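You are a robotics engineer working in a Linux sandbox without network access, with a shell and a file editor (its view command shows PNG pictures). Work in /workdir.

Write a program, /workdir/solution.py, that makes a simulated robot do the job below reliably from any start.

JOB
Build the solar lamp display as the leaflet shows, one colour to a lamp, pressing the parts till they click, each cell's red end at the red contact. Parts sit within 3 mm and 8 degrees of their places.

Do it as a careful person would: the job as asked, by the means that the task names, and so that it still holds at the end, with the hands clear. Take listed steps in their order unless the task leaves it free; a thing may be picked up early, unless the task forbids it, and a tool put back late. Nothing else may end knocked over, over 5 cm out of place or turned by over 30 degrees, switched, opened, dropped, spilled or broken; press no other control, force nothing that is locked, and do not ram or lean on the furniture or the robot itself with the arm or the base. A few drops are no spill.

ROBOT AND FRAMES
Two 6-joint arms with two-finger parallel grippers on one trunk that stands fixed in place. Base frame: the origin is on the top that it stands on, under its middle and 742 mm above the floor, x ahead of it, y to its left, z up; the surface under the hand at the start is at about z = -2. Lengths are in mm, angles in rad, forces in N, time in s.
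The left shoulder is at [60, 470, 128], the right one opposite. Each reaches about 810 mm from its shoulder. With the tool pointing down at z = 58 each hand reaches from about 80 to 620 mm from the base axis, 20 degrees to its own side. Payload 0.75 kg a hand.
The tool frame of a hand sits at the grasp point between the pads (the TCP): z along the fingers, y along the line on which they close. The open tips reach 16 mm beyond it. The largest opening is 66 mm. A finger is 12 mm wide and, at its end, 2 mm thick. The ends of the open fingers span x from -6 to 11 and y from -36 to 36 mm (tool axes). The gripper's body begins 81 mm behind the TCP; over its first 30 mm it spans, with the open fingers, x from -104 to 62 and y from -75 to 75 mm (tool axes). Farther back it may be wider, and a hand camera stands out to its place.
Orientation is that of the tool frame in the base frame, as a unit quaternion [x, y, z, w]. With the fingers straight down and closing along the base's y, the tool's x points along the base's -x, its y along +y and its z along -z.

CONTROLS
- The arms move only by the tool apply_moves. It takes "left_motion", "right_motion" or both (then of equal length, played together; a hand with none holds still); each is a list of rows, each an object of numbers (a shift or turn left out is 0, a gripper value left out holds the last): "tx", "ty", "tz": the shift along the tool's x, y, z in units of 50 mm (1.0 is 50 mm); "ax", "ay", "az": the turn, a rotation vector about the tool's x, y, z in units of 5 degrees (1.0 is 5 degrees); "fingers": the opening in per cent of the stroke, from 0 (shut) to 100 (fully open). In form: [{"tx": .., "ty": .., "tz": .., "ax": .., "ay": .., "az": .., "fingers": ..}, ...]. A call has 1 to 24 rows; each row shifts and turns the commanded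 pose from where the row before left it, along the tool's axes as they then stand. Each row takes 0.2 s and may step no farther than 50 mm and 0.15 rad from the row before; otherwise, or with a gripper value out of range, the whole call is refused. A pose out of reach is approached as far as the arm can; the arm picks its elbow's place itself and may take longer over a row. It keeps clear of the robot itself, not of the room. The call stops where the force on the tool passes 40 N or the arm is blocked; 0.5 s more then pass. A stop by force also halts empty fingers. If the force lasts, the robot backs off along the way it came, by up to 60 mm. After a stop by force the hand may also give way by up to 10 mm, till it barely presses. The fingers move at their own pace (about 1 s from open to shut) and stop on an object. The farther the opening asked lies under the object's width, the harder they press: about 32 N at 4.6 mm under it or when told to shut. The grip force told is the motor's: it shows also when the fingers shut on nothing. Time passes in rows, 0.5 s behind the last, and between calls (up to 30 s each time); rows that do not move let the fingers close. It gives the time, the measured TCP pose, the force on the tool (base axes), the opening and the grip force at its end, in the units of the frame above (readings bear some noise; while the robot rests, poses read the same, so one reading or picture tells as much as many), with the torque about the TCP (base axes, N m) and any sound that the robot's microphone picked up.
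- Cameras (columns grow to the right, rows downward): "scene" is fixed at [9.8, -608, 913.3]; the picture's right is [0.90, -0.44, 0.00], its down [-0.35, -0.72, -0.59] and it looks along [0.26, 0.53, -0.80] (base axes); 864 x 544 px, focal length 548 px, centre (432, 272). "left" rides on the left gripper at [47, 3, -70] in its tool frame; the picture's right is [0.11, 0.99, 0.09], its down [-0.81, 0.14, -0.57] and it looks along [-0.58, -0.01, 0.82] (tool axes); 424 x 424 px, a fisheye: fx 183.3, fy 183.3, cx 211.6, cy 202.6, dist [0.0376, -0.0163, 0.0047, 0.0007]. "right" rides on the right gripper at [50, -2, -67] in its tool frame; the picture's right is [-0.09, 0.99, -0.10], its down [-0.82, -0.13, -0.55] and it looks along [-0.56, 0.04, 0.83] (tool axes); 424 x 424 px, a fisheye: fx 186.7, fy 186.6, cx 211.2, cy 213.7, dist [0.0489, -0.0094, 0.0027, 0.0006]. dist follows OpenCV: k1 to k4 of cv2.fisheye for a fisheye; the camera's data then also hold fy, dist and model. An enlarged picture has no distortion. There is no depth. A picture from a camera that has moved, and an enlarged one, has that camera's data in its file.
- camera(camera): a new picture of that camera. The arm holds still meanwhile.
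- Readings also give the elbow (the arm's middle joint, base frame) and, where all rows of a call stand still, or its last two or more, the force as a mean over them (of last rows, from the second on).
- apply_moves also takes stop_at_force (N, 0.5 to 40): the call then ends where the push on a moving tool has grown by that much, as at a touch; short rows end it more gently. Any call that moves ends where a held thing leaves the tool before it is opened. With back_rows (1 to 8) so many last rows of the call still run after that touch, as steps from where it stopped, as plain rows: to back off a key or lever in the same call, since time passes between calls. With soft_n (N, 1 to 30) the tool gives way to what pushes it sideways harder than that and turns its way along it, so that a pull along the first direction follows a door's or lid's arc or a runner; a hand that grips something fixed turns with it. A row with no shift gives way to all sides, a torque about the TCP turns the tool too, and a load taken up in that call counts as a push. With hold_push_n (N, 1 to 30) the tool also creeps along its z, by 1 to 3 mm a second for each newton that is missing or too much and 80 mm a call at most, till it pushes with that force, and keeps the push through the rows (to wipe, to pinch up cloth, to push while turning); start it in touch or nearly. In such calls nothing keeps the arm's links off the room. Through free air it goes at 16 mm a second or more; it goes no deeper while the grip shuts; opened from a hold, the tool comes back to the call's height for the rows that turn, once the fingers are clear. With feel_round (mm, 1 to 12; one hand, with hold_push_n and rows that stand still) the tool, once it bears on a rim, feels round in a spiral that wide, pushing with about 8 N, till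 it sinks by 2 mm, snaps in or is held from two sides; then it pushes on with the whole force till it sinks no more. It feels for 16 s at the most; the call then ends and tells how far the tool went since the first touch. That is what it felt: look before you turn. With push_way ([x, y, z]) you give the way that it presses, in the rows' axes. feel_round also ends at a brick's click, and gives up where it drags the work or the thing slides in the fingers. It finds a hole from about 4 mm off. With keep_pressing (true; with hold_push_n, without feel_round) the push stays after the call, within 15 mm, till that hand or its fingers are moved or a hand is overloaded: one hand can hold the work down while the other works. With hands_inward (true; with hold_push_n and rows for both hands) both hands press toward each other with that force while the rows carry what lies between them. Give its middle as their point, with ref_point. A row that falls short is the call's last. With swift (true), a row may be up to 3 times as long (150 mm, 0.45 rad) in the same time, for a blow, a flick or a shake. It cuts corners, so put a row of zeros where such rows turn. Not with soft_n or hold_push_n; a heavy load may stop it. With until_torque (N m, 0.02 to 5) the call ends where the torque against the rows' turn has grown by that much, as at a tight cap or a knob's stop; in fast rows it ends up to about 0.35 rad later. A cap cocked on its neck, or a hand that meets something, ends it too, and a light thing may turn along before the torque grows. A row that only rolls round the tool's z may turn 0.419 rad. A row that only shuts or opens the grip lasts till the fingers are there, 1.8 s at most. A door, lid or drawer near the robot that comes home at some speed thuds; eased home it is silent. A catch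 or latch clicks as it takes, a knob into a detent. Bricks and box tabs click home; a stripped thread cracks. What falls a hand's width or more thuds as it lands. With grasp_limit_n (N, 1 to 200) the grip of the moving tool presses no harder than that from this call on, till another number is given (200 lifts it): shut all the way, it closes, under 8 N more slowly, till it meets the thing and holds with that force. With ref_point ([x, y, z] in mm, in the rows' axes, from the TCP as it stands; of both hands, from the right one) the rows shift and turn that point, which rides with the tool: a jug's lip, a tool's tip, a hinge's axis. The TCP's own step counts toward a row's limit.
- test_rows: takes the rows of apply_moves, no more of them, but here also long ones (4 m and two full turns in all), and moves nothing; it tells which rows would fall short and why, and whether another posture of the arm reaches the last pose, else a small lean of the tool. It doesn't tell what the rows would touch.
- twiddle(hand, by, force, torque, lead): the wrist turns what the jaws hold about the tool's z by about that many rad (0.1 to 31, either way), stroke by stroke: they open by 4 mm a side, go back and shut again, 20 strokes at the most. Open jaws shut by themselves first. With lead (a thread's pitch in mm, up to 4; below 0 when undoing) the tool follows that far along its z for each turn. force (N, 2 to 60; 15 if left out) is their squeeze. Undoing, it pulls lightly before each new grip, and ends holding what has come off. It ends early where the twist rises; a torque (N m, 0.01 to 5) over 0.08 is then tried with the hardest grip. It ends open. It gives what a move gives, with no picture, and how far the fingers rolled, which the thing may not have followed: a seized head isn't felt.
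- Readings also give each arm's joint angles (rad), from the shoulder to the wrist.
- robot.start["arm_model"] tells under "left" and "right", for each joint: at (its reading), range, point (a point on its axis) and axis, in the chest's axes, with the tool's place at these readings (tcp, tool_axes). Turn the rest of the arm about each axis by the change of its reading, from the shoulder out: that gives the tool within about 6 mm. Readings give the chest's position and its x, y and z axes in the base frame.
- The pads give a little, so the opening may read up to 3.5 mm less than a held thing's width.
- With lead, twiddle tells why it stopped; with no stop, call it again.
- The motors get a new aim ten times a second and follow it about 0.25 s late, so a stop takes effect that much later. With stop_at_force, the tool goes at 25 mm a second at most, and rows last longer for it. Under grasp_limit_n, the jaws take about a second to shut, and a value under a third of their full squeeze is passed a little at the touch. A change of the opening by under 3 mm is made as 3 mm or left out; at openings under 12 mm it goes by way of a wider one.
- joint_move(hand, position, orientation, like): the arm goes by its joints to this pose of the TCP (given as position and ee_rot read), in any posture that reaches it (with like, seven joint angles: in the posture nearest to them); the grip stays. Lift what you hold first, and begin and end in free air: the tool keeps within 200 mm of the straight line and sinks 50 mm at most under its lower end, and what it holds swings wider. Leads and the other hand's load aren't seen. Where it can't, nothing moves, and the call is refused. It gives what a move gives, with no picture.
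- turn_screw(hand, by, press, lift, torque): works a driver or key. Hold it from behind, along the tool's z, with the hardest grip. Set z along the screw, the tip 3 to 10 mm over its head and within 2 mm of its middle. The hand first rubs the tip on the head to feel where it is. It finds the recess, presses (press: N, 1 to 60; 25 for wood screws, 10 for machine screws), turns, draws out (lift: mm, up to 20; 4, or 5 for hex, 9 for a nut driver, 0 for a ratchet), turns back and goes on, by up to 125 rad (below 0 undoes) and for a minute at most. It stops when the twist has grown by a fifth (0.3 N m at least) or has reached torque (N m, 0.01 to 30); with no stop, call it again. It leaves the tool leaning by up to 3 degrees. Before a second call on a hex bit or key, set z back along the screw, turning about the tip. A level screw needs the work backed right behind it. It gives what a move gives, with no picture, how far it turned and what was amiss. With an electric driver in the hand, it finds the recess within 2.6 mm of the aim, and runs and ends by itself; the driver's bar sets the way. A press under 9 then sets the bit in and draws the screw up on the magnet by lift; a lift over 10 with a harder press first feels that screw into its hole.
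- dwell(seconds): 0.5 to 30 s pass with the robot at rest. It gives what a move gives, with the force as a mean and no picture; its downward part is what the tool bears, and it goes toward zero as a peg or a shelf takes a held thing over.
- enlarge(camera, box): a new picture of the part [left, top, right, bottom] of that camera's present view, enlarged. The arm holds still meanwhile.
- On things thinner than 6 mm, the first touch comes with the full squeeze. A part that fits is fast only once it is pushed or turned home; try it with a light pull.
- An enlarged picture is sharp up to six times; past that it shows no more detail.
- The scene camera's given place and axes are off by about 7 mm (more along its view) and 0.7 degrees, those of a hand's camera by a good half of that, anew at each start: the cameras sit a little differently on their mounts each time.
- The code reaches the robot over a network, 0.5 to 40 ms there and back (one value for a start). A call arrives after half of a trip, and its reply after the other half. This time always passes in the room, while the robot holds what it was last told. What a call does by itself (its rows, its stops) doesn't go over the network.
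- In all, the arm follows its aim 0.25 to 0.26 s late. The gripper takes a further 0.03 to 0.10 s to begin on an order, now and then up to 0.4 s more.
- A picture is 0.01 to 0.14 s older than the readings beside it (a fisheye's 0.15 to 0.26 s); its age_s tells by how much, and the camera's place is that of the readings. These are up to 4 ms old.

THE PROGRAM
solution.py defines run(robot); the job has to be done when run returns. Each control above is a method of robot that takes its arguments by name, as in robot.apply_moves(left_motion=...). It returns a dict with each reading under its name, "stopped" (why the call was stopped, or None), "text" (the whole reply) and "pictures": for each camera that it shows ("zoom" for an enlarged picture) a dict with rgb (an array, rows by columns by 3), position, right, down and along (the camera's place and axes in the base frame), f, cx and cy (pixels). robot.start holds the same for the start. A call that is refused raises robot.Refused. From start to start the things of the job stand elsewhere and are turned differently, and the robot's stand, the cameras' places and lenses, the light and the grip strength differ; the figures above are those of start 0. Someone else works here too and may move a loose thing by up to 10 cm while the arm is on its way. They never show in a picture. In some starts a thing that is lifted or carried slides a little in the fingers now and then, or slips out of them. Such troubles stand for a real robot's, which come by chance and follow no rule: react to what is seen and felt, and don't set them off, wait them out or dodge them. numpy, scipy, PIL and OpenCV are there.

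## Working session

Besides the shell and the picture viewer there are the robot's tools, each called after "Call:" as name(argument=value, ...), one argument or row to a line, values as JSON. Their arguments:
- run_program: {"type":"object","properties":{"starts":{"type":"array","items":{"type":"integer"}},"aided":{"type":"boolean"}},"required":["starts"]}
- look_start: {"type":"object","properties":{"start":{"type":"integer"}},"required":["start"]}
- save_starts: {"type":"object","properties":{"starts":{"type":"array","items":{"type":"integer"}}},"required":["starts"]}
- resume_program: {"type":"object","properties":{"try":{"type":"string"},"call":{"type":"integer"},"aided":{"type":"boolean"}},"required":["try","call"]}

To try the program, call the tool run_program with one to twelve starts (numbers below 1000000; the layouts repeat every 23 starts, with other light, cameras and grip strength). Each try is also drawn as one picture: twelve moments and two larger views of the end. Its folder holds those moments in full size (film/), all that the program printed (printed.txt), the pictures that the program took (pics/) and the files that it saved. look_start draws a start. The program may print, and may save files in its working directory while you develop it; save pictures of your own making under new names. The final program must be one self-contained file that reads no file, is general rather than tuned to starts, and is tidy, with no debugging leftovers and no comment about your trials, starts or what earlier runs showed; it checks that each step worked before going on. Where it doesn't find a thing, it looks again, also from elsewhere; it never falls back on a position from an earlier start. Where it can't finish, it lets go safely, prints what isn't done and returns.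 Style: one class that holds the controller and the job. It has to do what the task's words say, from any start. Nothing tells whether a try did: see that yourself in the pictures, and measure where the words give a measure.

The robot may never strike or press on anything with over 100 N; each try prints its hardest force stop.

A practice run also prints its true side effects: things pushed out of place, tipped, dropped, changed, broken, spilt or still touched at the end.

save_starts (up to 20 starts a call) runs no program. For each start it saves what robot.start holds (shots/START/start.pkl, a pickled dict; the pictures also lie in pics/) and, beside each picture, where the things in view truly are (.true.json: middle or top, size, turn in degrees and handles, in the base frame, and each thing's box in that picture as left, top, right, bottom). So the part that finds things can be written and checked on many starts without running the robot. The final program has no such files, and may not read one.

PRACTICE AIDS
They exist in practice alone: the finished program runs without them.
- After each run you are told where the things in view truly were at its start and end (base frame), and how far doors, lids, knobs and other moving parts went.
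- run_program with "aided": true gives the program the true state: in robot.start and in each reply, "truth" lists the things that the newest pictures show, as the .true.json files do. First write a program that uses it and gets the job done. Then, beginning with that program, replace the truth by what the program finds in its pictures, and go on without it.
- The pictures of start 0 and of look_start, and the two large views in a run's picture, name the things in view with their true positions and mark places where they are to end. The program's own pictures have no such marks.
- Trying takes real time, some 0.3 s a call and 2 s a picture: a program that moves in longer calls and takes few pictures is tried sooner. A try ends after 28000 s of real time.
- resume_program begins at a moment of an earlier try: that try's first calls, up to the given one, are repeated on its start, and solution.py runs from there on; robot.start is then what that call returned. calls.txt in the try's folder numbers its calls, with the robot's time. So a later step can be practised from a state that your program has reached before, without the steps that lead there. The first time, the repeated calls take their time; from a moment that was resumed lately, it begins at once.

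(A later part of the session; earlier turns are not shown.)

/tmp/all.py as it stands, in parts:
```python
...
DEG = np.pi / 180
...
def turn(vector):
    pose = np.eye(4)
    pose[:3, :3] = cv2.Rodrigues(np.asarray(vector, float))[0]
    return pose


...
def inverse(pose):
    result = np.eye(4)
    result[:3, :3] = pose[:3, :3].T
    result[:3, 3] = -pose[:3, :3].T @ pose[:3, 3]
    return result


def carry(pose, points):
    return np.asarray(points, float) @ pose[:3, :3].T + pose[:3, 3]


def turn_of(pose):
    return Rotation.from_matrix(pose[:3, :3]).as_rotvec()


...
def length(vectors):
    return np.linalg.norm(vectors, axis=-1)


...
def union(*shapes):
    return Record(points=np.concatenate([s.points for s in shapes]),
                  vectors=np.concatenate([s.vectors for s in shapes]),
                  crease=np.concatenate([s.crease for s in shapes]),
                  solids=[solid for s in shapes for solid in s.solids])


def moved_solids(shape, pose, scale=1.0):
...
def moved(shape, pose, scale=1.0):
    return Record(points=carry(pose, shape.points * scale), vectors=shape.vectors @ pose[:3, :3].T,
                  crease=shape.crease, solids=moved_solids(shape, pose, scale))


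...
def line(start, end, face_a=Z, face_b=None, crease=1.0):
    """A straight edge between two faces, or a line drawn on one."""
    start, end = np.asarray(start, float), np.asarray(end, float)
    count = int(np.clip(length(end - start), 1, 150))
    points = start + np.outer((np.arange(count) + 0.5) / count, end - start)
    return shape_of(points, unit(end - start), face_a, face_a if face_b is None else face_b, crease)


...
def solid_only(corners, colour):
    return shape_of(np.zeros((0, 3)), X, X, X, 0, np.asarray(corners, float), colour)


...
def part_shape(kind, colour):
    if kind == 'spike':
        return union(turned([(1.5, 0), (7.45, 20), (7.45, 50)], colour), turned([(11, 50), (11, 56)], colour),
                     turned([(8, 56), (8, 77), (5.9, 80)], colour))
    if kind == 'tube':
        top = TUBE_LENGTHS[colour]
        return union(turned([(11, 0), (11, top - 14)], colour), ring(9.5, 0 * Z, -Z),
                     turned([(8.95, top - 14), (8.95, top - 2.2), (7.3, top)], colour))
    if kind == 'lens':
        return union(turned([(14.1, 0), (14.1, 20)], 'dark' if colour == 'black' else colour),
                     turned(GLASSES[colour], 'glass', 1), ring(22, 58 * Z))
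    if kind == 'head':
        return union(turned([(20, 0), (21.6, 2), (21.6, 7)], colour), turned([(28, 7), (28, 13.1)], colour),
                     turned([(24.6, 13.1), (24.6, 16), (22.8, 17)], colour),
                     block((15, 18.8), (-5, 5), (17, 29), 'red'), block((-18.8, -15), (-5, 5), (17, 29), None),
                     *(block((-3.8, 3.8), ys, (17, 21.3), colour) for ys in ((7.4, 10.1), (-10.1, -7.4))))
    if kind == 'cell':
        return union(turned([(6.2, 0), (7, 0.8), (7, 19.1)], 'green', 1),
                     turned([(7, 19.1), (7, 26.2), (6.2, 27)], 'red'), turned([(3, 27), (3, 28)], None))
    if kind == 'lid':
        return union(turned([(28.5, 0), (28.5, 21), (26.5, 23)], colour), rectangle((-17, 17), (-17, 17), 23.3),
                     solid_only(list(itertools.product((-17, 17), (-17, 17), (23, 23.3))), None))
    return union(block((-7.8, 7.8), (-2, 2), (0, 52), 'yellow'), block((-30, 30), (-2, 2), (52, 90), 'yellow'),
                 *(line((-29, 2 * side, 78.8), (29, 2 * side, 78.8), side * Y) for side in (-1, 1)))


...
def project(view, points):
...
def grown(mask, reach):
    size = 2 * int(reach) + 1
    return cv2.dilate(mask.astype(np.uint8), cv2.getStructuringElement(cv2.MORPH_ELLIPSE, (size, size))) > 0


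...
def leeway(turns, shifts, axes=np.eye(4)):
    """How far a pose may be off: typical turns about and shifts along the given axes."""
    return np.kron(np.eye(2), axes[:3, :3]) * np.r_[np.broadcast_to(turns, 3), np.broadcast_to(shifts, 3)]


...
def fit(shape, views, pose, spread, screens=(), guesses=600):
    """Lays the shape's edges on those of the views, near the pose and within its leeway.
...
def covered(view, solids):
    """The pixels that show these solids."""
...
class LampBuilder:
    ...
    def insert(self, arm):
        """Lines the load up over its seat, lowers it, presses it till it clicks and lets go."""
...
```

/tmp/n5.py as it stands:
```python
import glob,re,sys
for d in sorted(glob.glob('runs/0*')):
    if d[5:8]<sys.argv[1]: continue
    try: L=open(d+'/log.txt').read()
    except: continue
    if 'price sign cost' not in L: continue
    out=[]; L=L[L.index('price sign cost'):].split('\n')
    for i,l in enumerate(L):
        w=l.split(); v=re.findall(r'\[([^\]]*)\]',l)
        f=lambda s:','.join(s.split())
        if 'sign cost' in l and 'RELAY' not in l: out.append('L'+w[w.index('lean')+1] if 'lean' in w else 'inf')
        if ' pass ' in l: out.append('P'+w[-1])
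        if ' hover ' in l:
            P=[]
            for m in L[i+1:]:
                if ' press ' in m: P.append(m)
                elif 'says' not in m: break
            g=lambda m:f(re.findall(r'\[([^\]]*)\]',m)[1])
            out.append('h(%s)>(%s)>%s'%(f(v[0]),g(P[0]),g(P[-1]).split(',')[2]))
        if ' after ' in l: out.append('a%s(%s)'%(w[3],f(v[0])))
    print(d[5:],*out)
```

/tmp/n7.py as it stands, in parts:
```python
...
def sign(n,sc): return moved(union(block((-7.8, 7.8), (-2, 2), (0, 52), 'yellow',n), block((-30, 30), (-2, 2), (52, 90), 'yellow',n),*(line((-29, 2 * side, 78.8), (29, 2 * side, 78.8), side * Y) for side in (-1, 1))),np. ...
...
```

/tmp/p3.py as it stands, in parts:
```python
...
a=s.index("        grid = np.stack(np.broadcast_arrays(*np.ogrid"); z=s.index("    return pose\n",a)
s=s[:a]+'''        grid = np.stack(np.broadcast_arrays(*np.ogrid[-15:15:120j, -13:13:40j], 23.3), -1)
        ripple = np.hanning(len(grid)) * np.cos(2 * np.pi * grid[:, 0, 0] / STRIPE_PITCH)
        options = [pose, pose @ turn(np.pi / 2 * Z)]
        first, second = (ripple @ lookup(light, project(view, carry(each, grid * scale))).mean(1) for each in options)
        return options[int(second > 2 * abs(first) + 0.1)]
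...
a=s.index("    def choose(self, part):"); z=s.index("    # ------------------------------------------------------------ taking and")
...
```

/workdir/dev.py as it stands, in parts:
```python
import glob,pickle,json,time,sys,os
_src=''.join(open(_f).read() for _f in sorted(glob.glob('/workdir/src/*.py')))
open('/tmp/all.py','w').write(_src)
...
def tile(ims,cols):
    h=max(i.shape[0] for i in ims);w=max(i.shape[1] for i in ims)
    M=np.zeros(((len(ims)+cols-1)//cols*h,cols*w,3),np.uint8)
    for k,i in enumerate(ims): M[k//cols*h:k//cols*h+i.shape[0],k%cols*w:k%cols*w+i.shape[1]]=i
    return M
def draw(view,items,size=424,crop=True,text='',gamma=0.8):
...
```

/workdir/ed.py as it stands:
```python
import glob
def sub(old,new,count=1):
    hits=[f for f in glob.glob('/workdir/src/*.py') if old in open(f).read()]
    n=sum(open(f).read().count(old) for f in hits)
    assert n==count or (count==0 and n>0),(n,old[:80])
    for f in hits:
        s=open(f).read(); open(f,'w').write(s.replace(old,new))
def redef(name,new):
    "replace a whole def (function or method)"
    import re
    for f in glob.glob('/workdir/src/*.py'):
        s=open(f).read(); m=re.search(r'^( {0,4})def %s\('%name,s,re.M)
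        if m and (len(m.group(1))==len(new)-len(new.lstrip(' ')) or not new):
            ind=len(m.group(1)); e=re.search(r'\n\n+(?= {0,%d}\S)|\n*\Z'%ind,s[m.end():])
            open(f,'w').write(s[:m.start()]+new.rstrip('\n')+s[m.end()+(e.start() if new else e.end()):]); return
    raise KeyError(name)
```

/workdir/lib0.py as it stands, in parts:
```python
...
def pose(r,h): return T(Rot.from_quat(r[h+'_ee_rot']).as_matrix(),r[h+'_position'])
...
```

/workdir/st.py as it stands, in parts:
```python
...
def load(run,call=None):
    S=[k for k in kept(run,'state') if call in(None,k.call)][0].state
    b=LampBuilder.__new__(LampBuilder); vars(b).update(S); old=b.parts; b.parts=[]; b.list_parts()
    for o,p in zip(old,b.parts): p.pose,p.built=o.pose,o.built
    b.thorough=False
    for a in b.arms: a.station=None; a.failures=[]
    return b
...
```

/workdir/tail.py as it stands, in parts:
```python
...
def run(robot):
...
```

```bash
cd /workdir && export OPENBLAS_NUM_THREADS=1 && cat > /tmp/s2.py <<'EOF'
import sys; sys.path.insert(0,'/workdir')
from dev import *
D=[o for o in pickle.load(open('/tmp/signs.pkl','rb')) if o.local is not None]
def ends(scale,w=10):
    L=[line((x,-1.6,z),(x,1.6,z),face,None,w) for x,z,face in ((7.8,0,X),(-7.8,0,-X),(30,52,X),(-30,52,-X),(30,90,Z),(-30,90,Z))]
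    return moved(union(*L),np.eye(4),scale)
ims=[];seen={}
for o in D:
    sh=moved(part_shape('sign',None),np.eye(4),o.scale); v=o.view; v.usable=v.usable|grown(covered(v,moved_solids(sh,o.pose)),12); v.edges=None
    f=fit(union(sh,ends(o.scale)),[v],o.pose,leeway(np.array([0.3,3,0.3])*DEG,(2.5,0.2,2.5),o.pose),(),1500)
    d=inverse(o.pose)@f.pose; s=np.sign(carry(inverse(o.pose),v.pose[:3,3])[0])
    seen[o.run]=seen.get(o.run,0)+1
    if seen[o.run]<5: print(o.run,o.call,round(f.score,2),'nose',d[:3,3]*(s,1,1),'pitch',round(s*turn_of(d)[1]/DEG,1),'cam',carry(inverse(o.pose),v.pose[:3,3]).round())
    if seen[o.run]==2: ims.append(draw(v,[(sh,o.pose),(sh,f.pose)],640,False,'%s'%(o.run))[:,230:390].copy()); cv2.putText(ims[-1],o.run[1:4]+o.run[9:],(3,12),0,0.45,(0,0,255),1)
cv2.imwrite('v/a.png',tile(ims,10))
EOF
time python /tmp/s2.py; for r in 025 032 034; do python /tmp/n5.py $r; done | cut -c1-220
```

```text
025_start10 945 0.62 nose [-2.13  0.12  2.19] pitch 1.6 cam [ 80.  -7. 114.]
025_start10 954 0.63 nose [-1.96  0.09  1.99] pitch 1.0 cam [ 80.  -7. 114.]
025_start11 921 0.65 nose [ 0.51 -0.    0.92] pitch 0.1 cam [ 75.  -3. 111.]
025_start11 934 0.64 nose [ 0.05 -0.04  0.07] pitch -0.0 cam [ 74.  -3. 112.]
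025_start26 936 0.82 nose [0.71 0.02 1.7 ] pitch 0.3 cam [-66.  -2. 134.]
025_start26 954 0.81 nose [-0.03  0.01 -0.01] pitch -0.0 cam [-65.  -2. 134.]
025_start7 989 0.64 nose [-0.03 -0.01  1.48] pitch 0.0 cam [-4. 88. 89.]
025_start7 1002 0.6 nose [-0.01  0.11  1.65] pitch 0.0 cam [-4. 86. 94.]
025_start9 887 0.69 nose [-0.03  0.04  0.02] pitch -0.0 cam [ 76.   1. 108.]
025_start9 894 0.69 nose [-0.02  0.02 -0.01] pitch -0.0 cam [ 76.   1. 108.]
033_start27 1103 0.6 nose [ 1.42 -0.12  2.3 ] pitch 0.0 cam [ 89. -11. 116.]
033_start27 1112 0.62 nose [-1.91  0.14  1.64] pitch 0.7 cam [ 89. -11. 116.]
033_start29 1252 0.55 nose [-1.76  0.12  0.97] pitch 1.9 cam [90. -5. 97.]
033_start29 1265 0.59 nose [-2.18  0.07 -0.45] pitch 0.9 cam [90. -5. 98.]
033_start30 1185 0.61 nose [0.   0.03 0.  ] pitch -0.0 cam [  1. -97.  82.]
033_start30 1193 0.59 nose [0.   0.04 0.  ] pitch 0.0 cam [  1. -96.  87.]
034_start31 910 0.6 nose [ 1.69 -0.18 -0.31] pitch -0.4 cam [-59.  -9. 138.]
034_start31 916 0.6 nose [ 2.63 -0.15  1.03] pitch -1.0 cam [-59. -10. 140.]
034_start32 862 0.7 nose [-0.81 -0.01 -0.21] pitch 0.4 cam [ 83.  -0. 104.]
034_start32 870 0.76 nose [-0.07 -0.02 -0.04] pitch -0.0 cam [ 83.  -0. 105.]
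034_start33 1007 0.63 nose [ 2.75 -0.14  0.64] pitch -2.0 cam [ 76.  -7. 105.]
034_start33 1020 0.59 nose [-0.04 -0.01 -0.26] pitch -1.7 cam [ 76.  -7. 105.]
034_start34 916 0.62 nose [ 0.6   0.06 -4.89] pitch 0.9 cam [ 79. -10. 111.]
034_start34 928 0.63 nose [ 1.37 -0.1  -6.62] pitch -0.8 cam [ 79. -10. 111.]
034_start34 937 0.61 nose [-3.42  0.34 -4.9 ] pitch 2.1 cam [ 81. -11. 108.]
034_start34 945 0.64 nose [ 1.04 -0.04 -4.71] pitch 0.5 cam [ 81. -11. 108.]
034_start47 955 0.64 nose [ 0.9  -0.01  1.85] pitch 0.2 cam [ 73.   4. 125.]
034_start47 963 0.64 nose [0.66 0.   1.27] pitch 0.2 cam [ 73.   4. 125.]
034_start48 988 0.59 nose [0.18 0.05 0.41] pitch -1.0 cam [-79.   9. 114.]
034_start48 1001 0.58 nose [0.36 0.05 0.47] pitch -1.3 cam [-78.   9. 115.]
034_start49 882 0.68 nose [ 0.61 -0.    1.07] pitch 0.5 cam [-80.   8. 118.]
034_start49 889 0.68 nose [ 0.16 -0.01  0.41] pitch 0.6 cam [-80.   8. 118.]
038_start50 967 0.64 nose [-3.59 -0.02 -1.  ] pitch 2.2 cam [ 73.   3. 110.]
038_start50 980 0.65 nose [-3.64 -0.05 -1.06] pitch 2.2 cam [ 73.   3. 110.]
038_start52 949 0.69 nose [0.12 0.05 0.14] pitch 0.1 cam [92.  1. 81.]
038_start52 955 0.74 nose [0.68 0.04 0.68] pitch 0.4 cam [90.  1. 81.]
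038_start56 1052 0.71 nose [-0.01 -0.03 -0.01] pitch -0.1 cam [ 95.  -1. 110.]
038_start56 1060 0.69 nose [-5.5   0.02 -1.52] pitch 2.7 cam [ 95.  -2. 107.]
038_start56 1072 0.69 nose [-0.21 -0.02 -0.17] pitch 0.0 cam [ 95.  -2. 107.]
038_start56 1082 0.69 nose [-6.75  0.05 -1.83] pitch 3.3 cam [ 95.  -2. 106.]
038_start92 990 0.65 nose [-3.24 -0.16 -0.68] pitch 1.2 cam [-96.   8. 113.]
038_start92 1003 0.64 nose [-3.5  -0.18 -0.82] pitch 1.6 cam [-97.   8. 112.]
038_start92 1013 0.66 nose [0.67 0.02 1.16] pitch 2.1 cam [-97.   8. 111.]
038_start92 1019 0.64 nose [ 0.68  0.04 -0.16] pitch 1.1 cam [-97.   8. 111.]
038_start99 902 0.61 nose [ 0.02  0.02 -0.01] pitch -0.0 cam [  4. -95.  95.]
038_start99 911 0.67 nose [ 0.03 -0.02  0.02] pitch -0.0 cam [  3. -95.  93.]
025_start10 P-35 h(-0.4,0.3,7.4)>(0.4,-0.4,0.4)>-0.3 a0.78(0.2,-0.3,-0.4)
025_start11 P-35 h(0.2,0.1,8.3)>(-0.8,1.,-0.8)>1.1 a0.81(-0.4,-0.2,-0.4)
025_start26 P-15 h(-1.6,-0.2,7.5)>(-0.3,0.8,10.7)>10.6 h(0.2,0.2,8.)>(1.5,-1.1,0.1)>2.5 a0.89(0.,-0.4,0.4)
025_start7 L-55 h(1.4,1.3,7.3)>(-1.3,-0.8,0.5)>-1.6 a0.75(-0.5,0.8,0.)
025_start8 inf
025_start9 P-35 h(0.4,0.2,7.4)>(-0.1,0.9,1.7)>0.6 a0.82(0.6,-0.1,0.3)
026_start9
027_start9
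028_start9
029_start9 L-25 h(0.1,0.3,6.2)>(0.4,0.7,0.6)>0.6 a0.88(0.8,-0.7,-0.2)
031_start8 L-15 P-63 P-53 P-63 P-68 P-68 P-48 P-73
033_start27 P-35 h(0.1,0.5,8.5)>(-0.2,-0.1,-0.3)>-0.7 a0.77(-0.2,0.4,-0.)
033_start29 L-45 h(0.,0.3,8.3)>(-0.4,0.5,-1.2)>1. a0.68(-0.4,0.3,0.1)
033_start30 L-55 h(0.,-0.3,8.1)>(0.6,-0.1,0.7)>0.3 a0.74(0.5,1.1,-0.)
034_start31 L-15 h(0.,1.1,8.3)>(-0.6,0.2,-1.5)>1.6 a0.74(0.6,0.6,-0.3)
034_start32 P-35 h(0.2,0.5,7.5)>(-0.5,0.6,0.9)>1.4 a0.92(-0.8,-0.3,0.9)
034_start33 P-35 h(1.7,-0.1,8.7)>(0.4,0.7,0.8)>1.8 a0.76(-0.,-0.3,-0.)
034_start34 P-35 h(0.4,0.4,7.2)>(3.4,3.7,14.2)>14.2 h(0.5,0.1,7.6)>(0.8,-0.9,-0.2)>6.2 h(-0.2,0.3,7.8)>(3.4,2.8,13.9)>13.8 h(0.4,-0.3,7.5)>(0.2,-1.4,-0.)>6.3 h(0.3,0.1,8.5)>(3.4,3.5,14.2)>14.4 h(-0.2,0.2,7.7)>(0.6,0.6,1.
034_start47 L-25 h(-0.4,0.4,7.8)>(0.2,-1.5,0.9)>-0.5 a0.76(-0.3,0.7,-0.2)
034_start48 P-35 h(0.4,-0.1,7.3)>(-0.2,0.3,1.1)>1.5 a0.75(-0.2,0.1,-0.)
034_start49 P-25 h(-0.,-0.2,9.)>(-0.8,1.1,2.9)>1.1 a0.76(-0.,-0.4,-0.2)
038_start50 P-35 h(0.3,-2.,8.4)>(1.4,-1.3,-0.9)>1.8 a0.89(0.9,0.,0.1)
038_start52 L-45 L-55 h(-0.,-0.4,8.3)>(-0.3,-0.4,-0.3)>1.9 a0.86(1.1,1.6,1.4)
038_start56 P-35 h(-0.1,0.1,8.6)>(2.,3.5,10.6)>10.5 h(0.3,1.1,6.8)>(1.5,3.4,10.5)>10.5 h(0.8,1.,8.4)>(1.7,2.2,10.8)>10.8 h(-0.1,-0.3,7.9)>(0.8,2.2,10.8)>10.8 h(-0.4,0.4,7.6)>(1.2,1.9,11.)>10.8 h(-0.2,0.,7.3)>(2.9,1.9,10.
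038_start92 P-35 h(0.4,-0.2,8.)>(1.6,2.8,9.9)>9.7 h(0.3,-0.2,8.3)>(-0.4,-0.9,-1.1)>2.1 a0.74(-0.3,-0.3,-0.1)
038_start99 L-55 h(-0.3,-0.4,7.4)>(-0.1,0.2,0.8)>-0.1 a0.83(0.4,2.4,-0.2)
033_start27 P-35 h(0.1,0.5,8.5)>(-0.2,-0.1,-0.3)>-0.7 a0.77(-0.2,0.4,-0.)
033_start29 L-45 h(0.,0.3,8.3)>(-0.4,0.5,-1.2)>1. a0.68(-0.4,0.3,0.1)
033_start30 L-55 h(0.,-0.3,8.1)>(0.6,-0.1,0.7)>0.3 a0.74(0.5,1.1,-0.)
034_start31 L-15 h(0.,1.1,8.3)>(-0.6,0.2,-1.5)>1.6 a0.74(0.6,0.6,-0.3)
034_start32 P-35 h(0.2,0.5,7.5)>(-0.5,0.6,0.9)>1.4 a0.92(-0.8,-0.3,0.9)
034_start33 P-35 h(1.7,-0.1,8.7)>(0.4,0.7,0.8)>1.8 a0.76(-0.,-0.3,-0.)
034_start34 P-35 h(0.4,0.4,7.2)>(3.4,3.7,14.2)>14.2 h(0.5,0.1,7.6)>(0.8,-0.9,-0.2)>6.2 h(-0.2,0.3,7.8)>(3.4,2.8,13.9)>13.8 h(0.4,-0.3,7.5)>(0.2,-1.4,-0.)>6.3 h(0.3,0.1,8.5)>(3.4,3.5,14.2)>14.4 h(-0.2,0.2,7.7)>(0.6,0.6,1.
034_start47 L-25 h(-0.4,0.4,7.8)>(0.2,-1.5,0.9)>-0.5 a0.76(-0.3,0.7,-0.2)
034_start48 P-35 h(0.4,-0.1,7.3)>(-0.2,0.3,1.1)>1.5 a0.75(-0.2,0.1,-0.)
034_start49 P-25 h(-0.,-0.2,9.)>(-0.8,1.1,2.9)>1.1 a0.76(-0.,-0.4,-0.2)
038_start50 P-35 h(0.3,-2.,8.4)>(1.4,-1.3,-0.9)>1.8 a0.89(0.9,0.,0.1)
038_start52 L-45 L-55 h(-0.,-0.4,8.3)>(-0.3,-0.4,-0.3)>1.9 a0.86(1.1,1.6,1.4)
038_start56 P-35 h(-0.1,0.1,8.6)>(2.,3.5,10.6)>10.5 h(0.3,1.1,6.8)>(1.5,3.4,10.5)>10.5 h(0.8,1.,8.4)>(1.7,2.2,10.8)>10.8 h(-0.1,-0.3,7.9)>(0.8,2.2,10.8)>10.8 h(-0.4,0.4,7.6)>(1.2,1.9,11.)>10.8 h(-0.2,0.,7.3)>(2.9,1.9,10.
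038_start92 P-35 h(0.4,-0.2,8.)>(1.6,2.8,9.9)>9.7 h(0.3,-0.2,8.3)>(-0.4,-0.9,-1.1)>2.1 a0.74(-0.3,-0.3,-0.1)
038_start99 L-55 h(-0.3,-0.4,7.4)>(-0.1,0.2,0.8)>-0.1 a0.83(0.4,2.4,-0.2)
034_start31 L-15 h(0.,1.1,8.3)>(-0.6,0.2,-1.5)>1.6 a0.74(0.6,0.6,-0.3)
034_start32 P-35 h(0.2,0.5,7.5)>(-0.5,0.6,0.9)>1.4 a0.92(-0.8,-0.3,0.9)
034_start33 P-35 h(1.7,-0.1,8.7)>(0.4,0.7,0.8)>1.8 a0.76(-0.,-0.3,-0.)
034_start34 P-35 h(0.4,0.4,7.2)>(3.4,3.7,14.2)>14.2 h(0.5,0.1,7.6)>(0.8,-0.9,-0.2)>6.2 h(-0.2,0.3,7.8)>(3.4,2.8,13.9)>13.8 h(0.4,-0.3,7.5)>(0.2,-1.4,-0.)>6.3 h(0.3,0.1,8.5)>(3.4,3.5,14.2)>14.4 h(-0.2,0.2,7.7)>(0.6,0.6,1.
034_start47 L-25 h(-0.4,0.4,7.8)>(0.2,-1.5,0.9)>-0.5 a0.76(-0.3,0.7,-0.2)
034_start48 P-35 h(0.4,-0.1,7.3)>(-0.2,0.3,1.1)>1.5 a0.75(-0.2,0.1,-0.)
034_start49 P-25 h(-0.,-0.2,9.)>(-0.8,1.1,2.9)>1.1 a0.76(-0.,-0.4,-0.2)
038_start50 P-35 h(0.3,-2.,8.4)>(1.4,-1.3,-0.9)>1.8 a0.89(0.9,0.,0.1)
038_start52 L-45 L-55 h(-0.,-0.4,8.3)>(-0.3,-0.4,-0.3)>1.9 a0.86(1.1,1.6,1.4)
038_start56 P-35 h(-0.1,0.1,8.6)>(2.,3.5,10.6)>10.5 h(0.3,1.1,6.8)>(1.5,3.4,10.5)>10.5 h(0.8,1.,8.4)>(1.7,2.2,10.8)>10.8 h(-0.1,-0.3,7.9)>(0.8,2.2,10.8)>10.8 h(-0.4,0.4,7.6)>(1.2,1.9,11.)>10.8 h(-0.2,0.,7.3)>(2.9,1.9,10.
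038_start92 P-35 h(0.4,-0.2,8.)>(1.6,2.8,9.9)>9.7 h(0.3,-0.2,8.3)>(-0.4,-0.9,-1.1)>2.1 a0.74(-0.3,-0.3,-0.1)
038_start99 L-55 h(-0.3,-0.4,7.4)>(-0.1,0.2,0.8)>-0.1 a0.83(0.4,2.4,-0.2)
real	0m8.231s
user	0m7.400s
sys	0m0.877s
```

View /workdir/v/a.png

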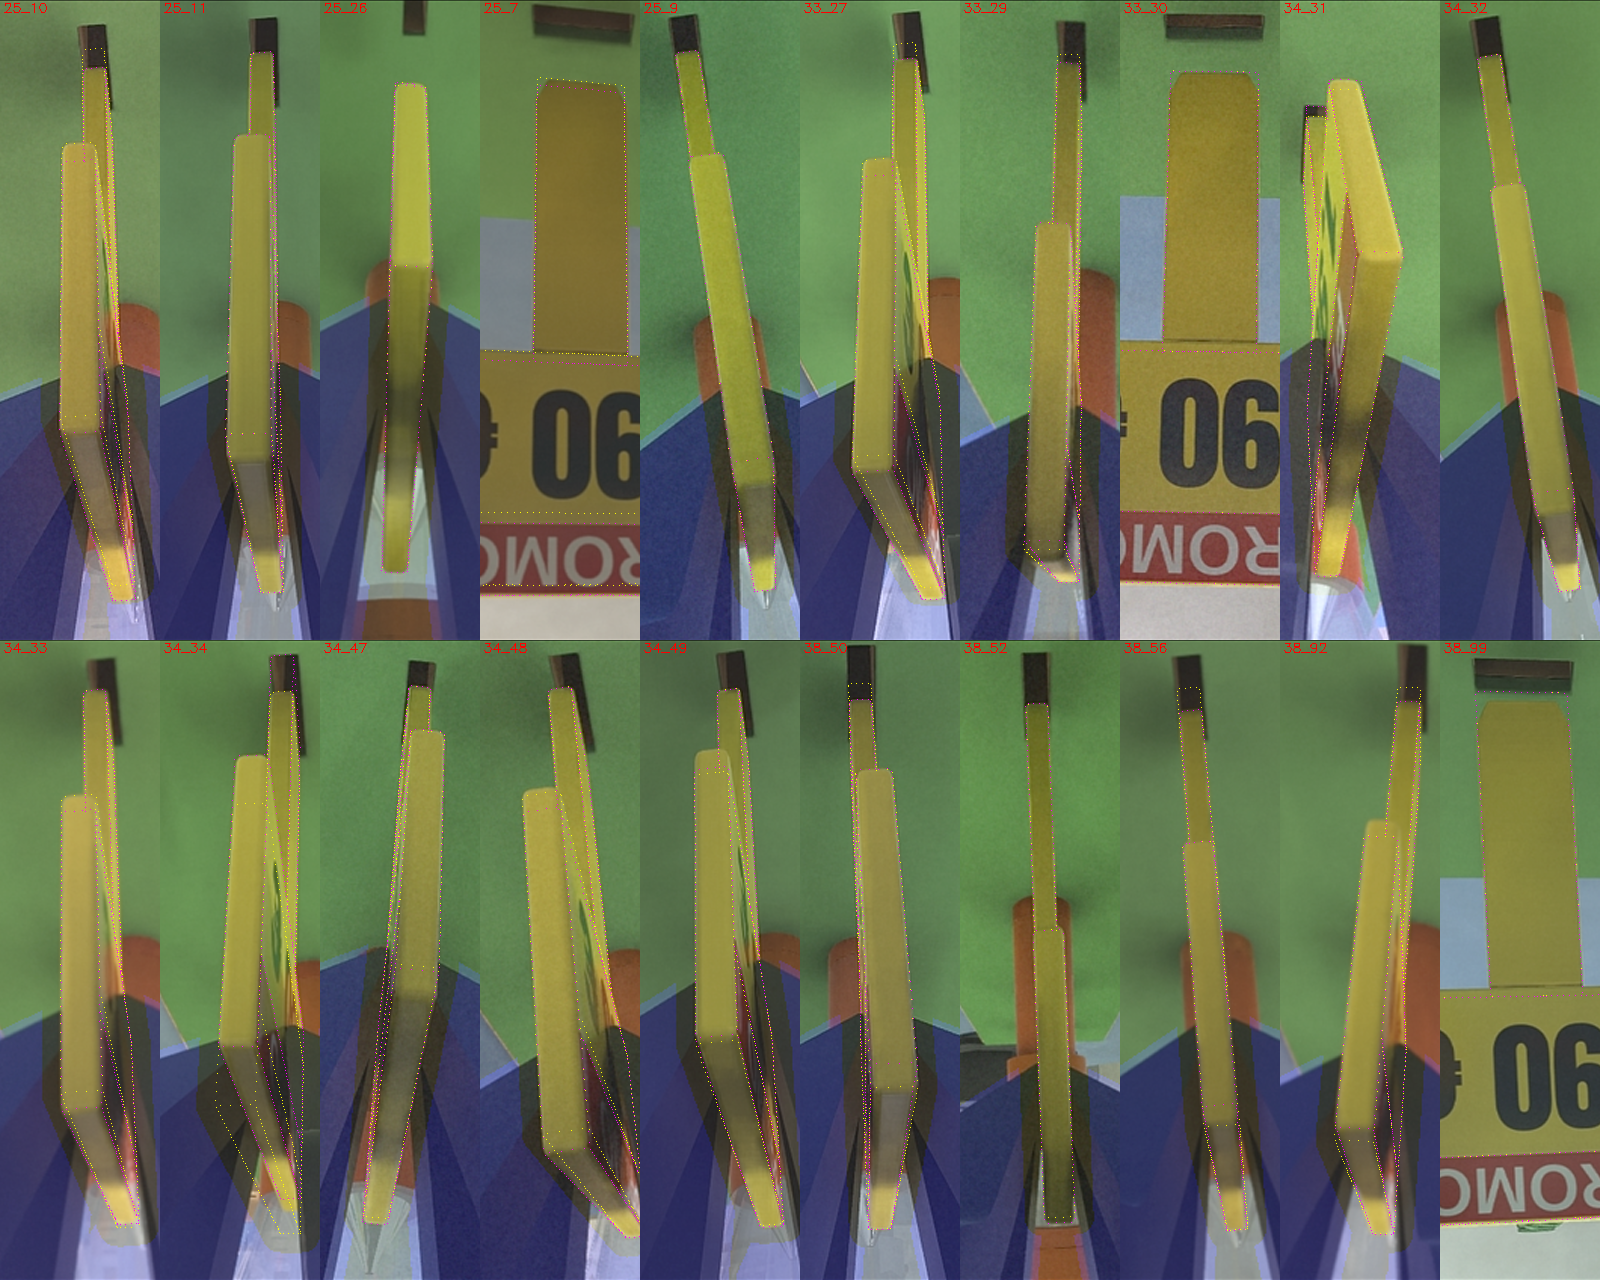

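```bash
cd /workdir && export OPENBLAS_NUM_THREADS=1 && cat > /tmp/s3.py <<'EOF'
import sys; sys.path.insert(0,'/workdir')
from dev import *
D=[o for o in pickle.load(open('/tmp/signs.pkl','rb')) if abs(carry(inverse(o.pose),o.view.pose[:3,3])[1])>50]
print([(o.run,o.call,round(o.scale,3)) for o in D])
ims=[];seen=set()
for o in D:
    if o.run in seen: continue
    seen.add(o.run); v=o.view; s=np.sign(carry(inverse(o.pose),v.pose[:3,3])[1])
    A,B=np.meshgrid(np.arange(-35,35,.125),np.arange(95,-5,-.125)); P=np.stack([A,0*A+2*s,B],-1)*o.scale
    p=project(v,carry(o.pose,P)).astype(np.float32); im=cv2.remap((255*(v.rgb[...,::-1]/255)**.7).astype(np.uint8),p[...,0],p[...,1],cv2.INTER_LINEAR)
    for z in (0,4,52,78.8,90): im[int(round((95-z)*8)),::6]=(255,255,255)
    for x in (-30,-7.8,7.8,30,6,-6): im[::6,int(round((x+35)*8))]=(255,255,255)
    ims.append(im)
cv2.imwrite('v/a.png',tile(ims[:3],3))
EOF
python /tmp/s3.py; python - <<'EOF'
import json,glob
for f in sorted(glob.glob('/workdir/shots/*/pics/*scene.true.json'))[:6]:
    T=json.load(open(f)); T=T if isinstance(T,list) else T.get('things',T)
    print([(t['size']) for t in T if t['name'] in ('price sign','lamp display stand')])
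EOF
```

```text
[('025_start7', 989, np.float64(1.004)), ('025_start7', 1002, np.float64(1.004)), ('031_start8', 1184, np.float64(1.052)), ('031_start8', 1204, np.float64(1.052)), ('031_start8', 1228, np.float64(1.052)), ('031_start8', 1252, np.float64(1.052)), ('031_start8', 1273, np.float64(1.052)), ('031_start8', 1293, np.float64(1.052)), ('031_start8', 1319, np.float64(1.052)), ('033_start30', 1185, np.float64(1.004)), ('033_start30', 1193, np.float64(1.004)), ('038_start99', 902, np.float64(1.001)), ('038_start99', 911, np.float64(1.001))]
[[374.0, 114.0, 60.0], [62.0, 4.0, 94.0]]
[[335.0, 102.0, 54.0], [56.0, 4.0, 84.0]]
[[333.0, 102.0, 54.0], [55.0, 4.0, 83.0]]
[[378.0, 116.0, 61.0], [63.0, 4.0, 95.0]]
[[347.0, 106.0, 56.0], [58.0, 4.0, 87.0]]
[[333.0, 102.0, 54.0], [55.0, 4.0, 83.0]]
```

View /workdir/v/a.png

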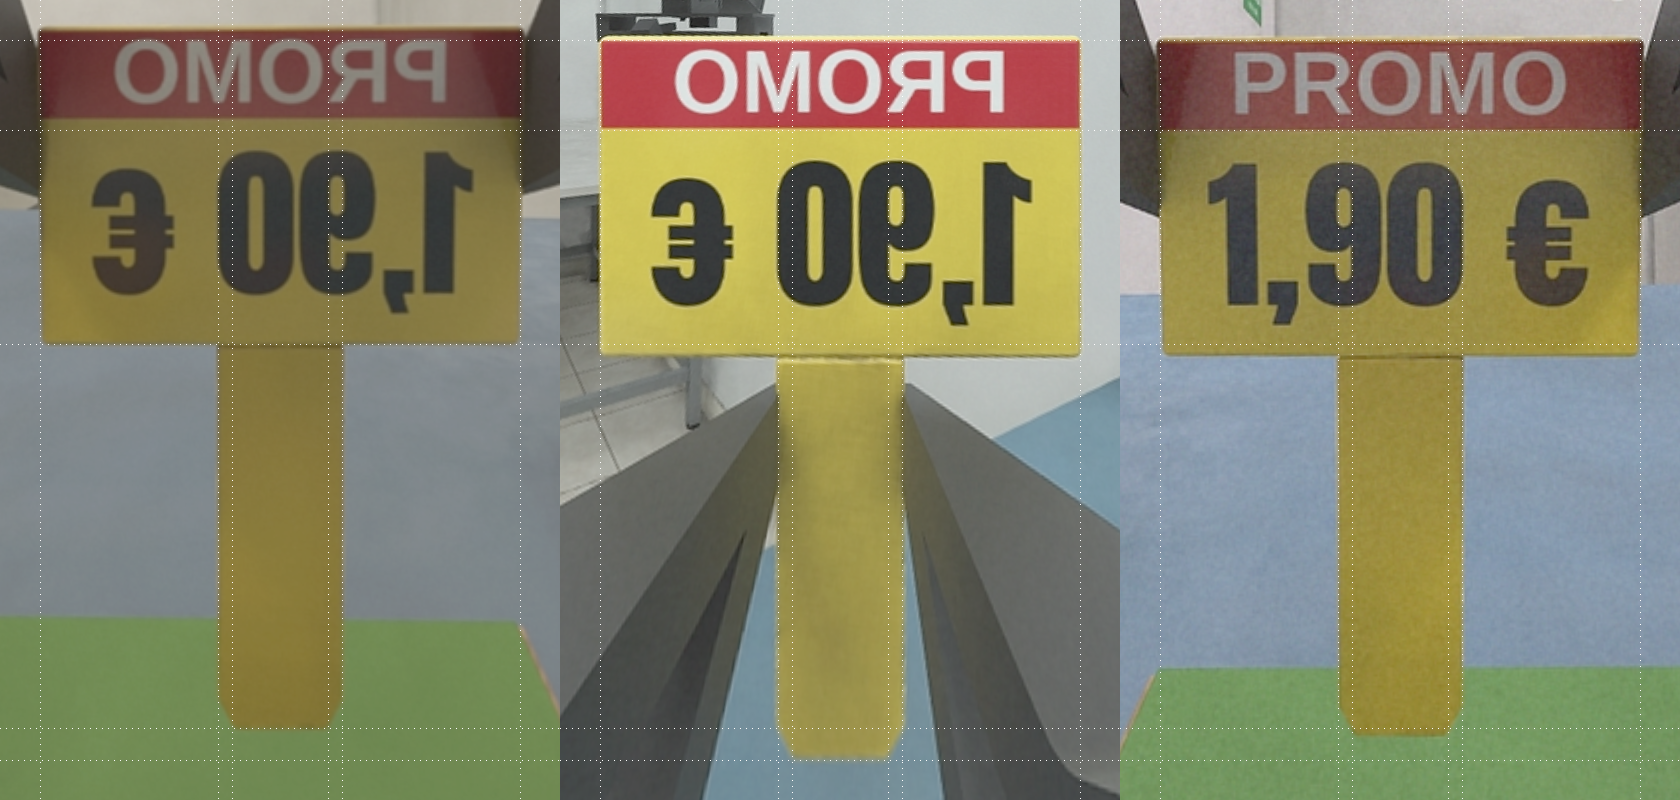

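```bash
cd /workdir && export OPENBLAS_NUM_THREADS=1 && python - <<'EOF'
from ed import *
redef('block', '''def faceted(corners, colour):
    """The convex solid with these corners."""
    hull = ConvexHull(corners)
    pieces = [solid_only(corners, colour)]
    for (face, across), neighbour in np.ndenumerate(hull.neighbors):
        first, second = hull.equations[[face, neighbour], :3]
        if face < neighbour and first @ second < 0.999:
            pieces.append(line(*hull.points[np.delete(hull.simplices[face], across)], first, second, 0.5))
    return union(*pieces)


def block(xs, ys, zs, colour):
    """A box with these spans."""
    return faceted(list(itertools.product(xs, ys, zs)), colour)
''')
sub('''    return union(block((-7.8, 7.8), (-2, 2), (0, 52), 'yellow'), block((-30, 30), (-2, 2), (52, 90), 'yellow'),
                 *(line((-29, 2 * side, 78.8), (29, 2 * side, 78.8), side * Y) for side in (-1, 1)))''',
'''    post = [(side * x, y, z) for x, z in ((5.8, 0), (7.8, 4), (7.8, 50)) for side in (-1, 1) for y in (-2, 2)]
    return union(faceted(post, 'yellow'), block((-29.9, 29.9), (-2, 2), (50.2, 89.9), 'yellow'),
                 *(line((-29, 2 * side, 78.6), (29, 2 * side, 78.6), side * Y) for side in (-1, 1)))''')
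EOF
cat > /tmp/s2.py <<'EOF'
import sys; sys.path.insert(0,'/workdir')
from dev import *
D=[o for o in pickle.load(open('/tmp/signs.pkl','rb')) if o.local is not None]
def ends(scale,w=10):
    L=[line((s*x,-1.6,z),(s*x,1.6,z),s*X+Z*(z>60),None,w) for x,z in ((7.8,4),(29.9,50.2),(29.9,89.9)) for s in (1,-1)]
    L+=[line((-5,2*s,0),(5,2*s,0),s*Y,None,w/2) for s in (1,-1)]
    return moved(union(*L),np.eye(4),scale)
ims=[];seen={};prev=None;txt={}
for o in D:
    sh=moved(part_shape('sign',None),np.eye(4),o.scale); v=o.view; v.usable=v.usable|grown(covered(v,moved_solids(sh,o.pose)),12); v.edges=None
    cam=carry(inverse(o.pose),v.pose[:3,3]); ax=o.pose@turn(90*DEG*Z*(abs(cam[1])>50))
    f=fit(union(sh,ends(o.scale)),[v],o.pose,leeway(np.array([0.5,3,0.5])*DEG,(3,0.3,3),ax),(),4000)
    d=inverse(o.pose)@f.pose; s=np.sign(cam[0])
    seen[o.run]=seen.get(o.run,0)+1; nose=carry(inverse(v.pose),f.pose[:3,3])
    if seen[o.run]<5: txt[o.run]=txt.get(o.run,'')+' | %.2f %s %s'%(f.score,(d[:3,3]*(s,1,1)).round(1),'' if seen[o.run]==1 else 'd%.1f'%length(nose-prev))
    prev=nose
    if seen[o.run]==2: ims.append(draw(v,[(sh,f.pose)],640,False,'')[:,240:400].copy()); cv2.putText(ims[-1],o.run[1:4]+o.run[9:],(3,12),0,0.45,(0,0,255),1)
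for k,t in txt.items(): print(k,t)
cv2.imwrite('v/a.png',tile(ims,10))
EOF
time python /tmp/s2.py
```

```text
025_start10  | 0.65 [-0.2 -0.1  1.2]  | 0.70 [ 0.4 -0.   1.6] d0.7
025_start11  | 0.68 [2.1 0.  0.8]  | 0.72 [ 2.7 -0.  -0.1] d0.7
025_start26  | 0.85 [-0.7 -0.  -0.1]  | 0.85 [-0.9 -0.  -0.2] d0.1
025_start7  | 0.82 [-0.1 -2.2  1.8]  | 0.82 [-0.   1.6  1.8] d0.1
025_start9  | 0.68 [ 2.5  0.  -0.6]  | 0.72 [ 2.7  0.  -0.4] d0.4
033_start27  | 0.70 [ 0.8 -0.1  1. ]  | 0.70 [ 0.6 -0.1  0.9] d0.2
033_start29  | 0.59 [ 1.2  0.1 -0.5]  | 0.62 [ 2.1 -0.  -0.3] d0.3
033_start30  | 0.77 [-0.   3.4  0.3]  | 0.74 [0.  0.  0.2] d0.1
034_start31  | 0.65 [ 1.7 -0.2 -0.1]  | 0.65 [ 2.1 -0.1  1.1] d0.1
034_start32  | 0.67 [ 2.2 -0.  -0.7]  | 0.75 [ 3.1 -0.  -0.4] d0.1
034_start33  | 0.65 [ 2.9 -0.2 -0. ]  | 0.61 [ 2.8 -0.3  0. ] d0.3
034_start34  | 0.72 [-1.4  0.2 -5.9]  | 0.73 [-1.4  0.2 -5.8] d0.2 | 0.73 [-1.1  0.2 -5.4] d3.3 | 0.73 [-1.1  0.2 -5.3] d0.1
034_start47  | 0.67 [2.5 0.  0.4]  | 0.65 [ 2.8 -0.   0.9] d1.4
034_start48  | 0.63 [2.3 0.3 0.3]  | 0.68 [ 2.9  0.4 -0.1] d0.7
034_start49  | 0.74 [1.9 0.1 0.5]  | 0.74 [2.5 0.2 0.2] d0.2
038_start50  | 0.68 [-1.   0.  -1.3]  | 0.69 [-0.8 -0.1 -0.9] d0.7
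038_start52  | 0.69 [5.5 0.1 0.4]  | 0.72 [ 4.4  0.1 -0.8] d0.1
038_start56  | 0.70 [-1.   0.  -2.3]  | 0.70 [-2.9  0.  -2.7] d0.1 | 0.67 [-0.2 -0.   0.2] d4.0 | 0.70 [-4.2  0.  -3.1] d3.9
038_start92  | 0.68 [-0.3  0.  -1.3]  | 0.70 [-0.6  0.1 -1.6] d0.2 | 0.69 [-0.7  0.  -1.6] d0.6 | 0.70 [-1.  0. -2.] d0.4
038_start99  | 0.78 [ 0.1 -0.   0.2]  | 0.78 [ 0.  -0.2  0.2] d1.4
real	0m14.757s
user	0m13.581s
sys	0m1.141s
```

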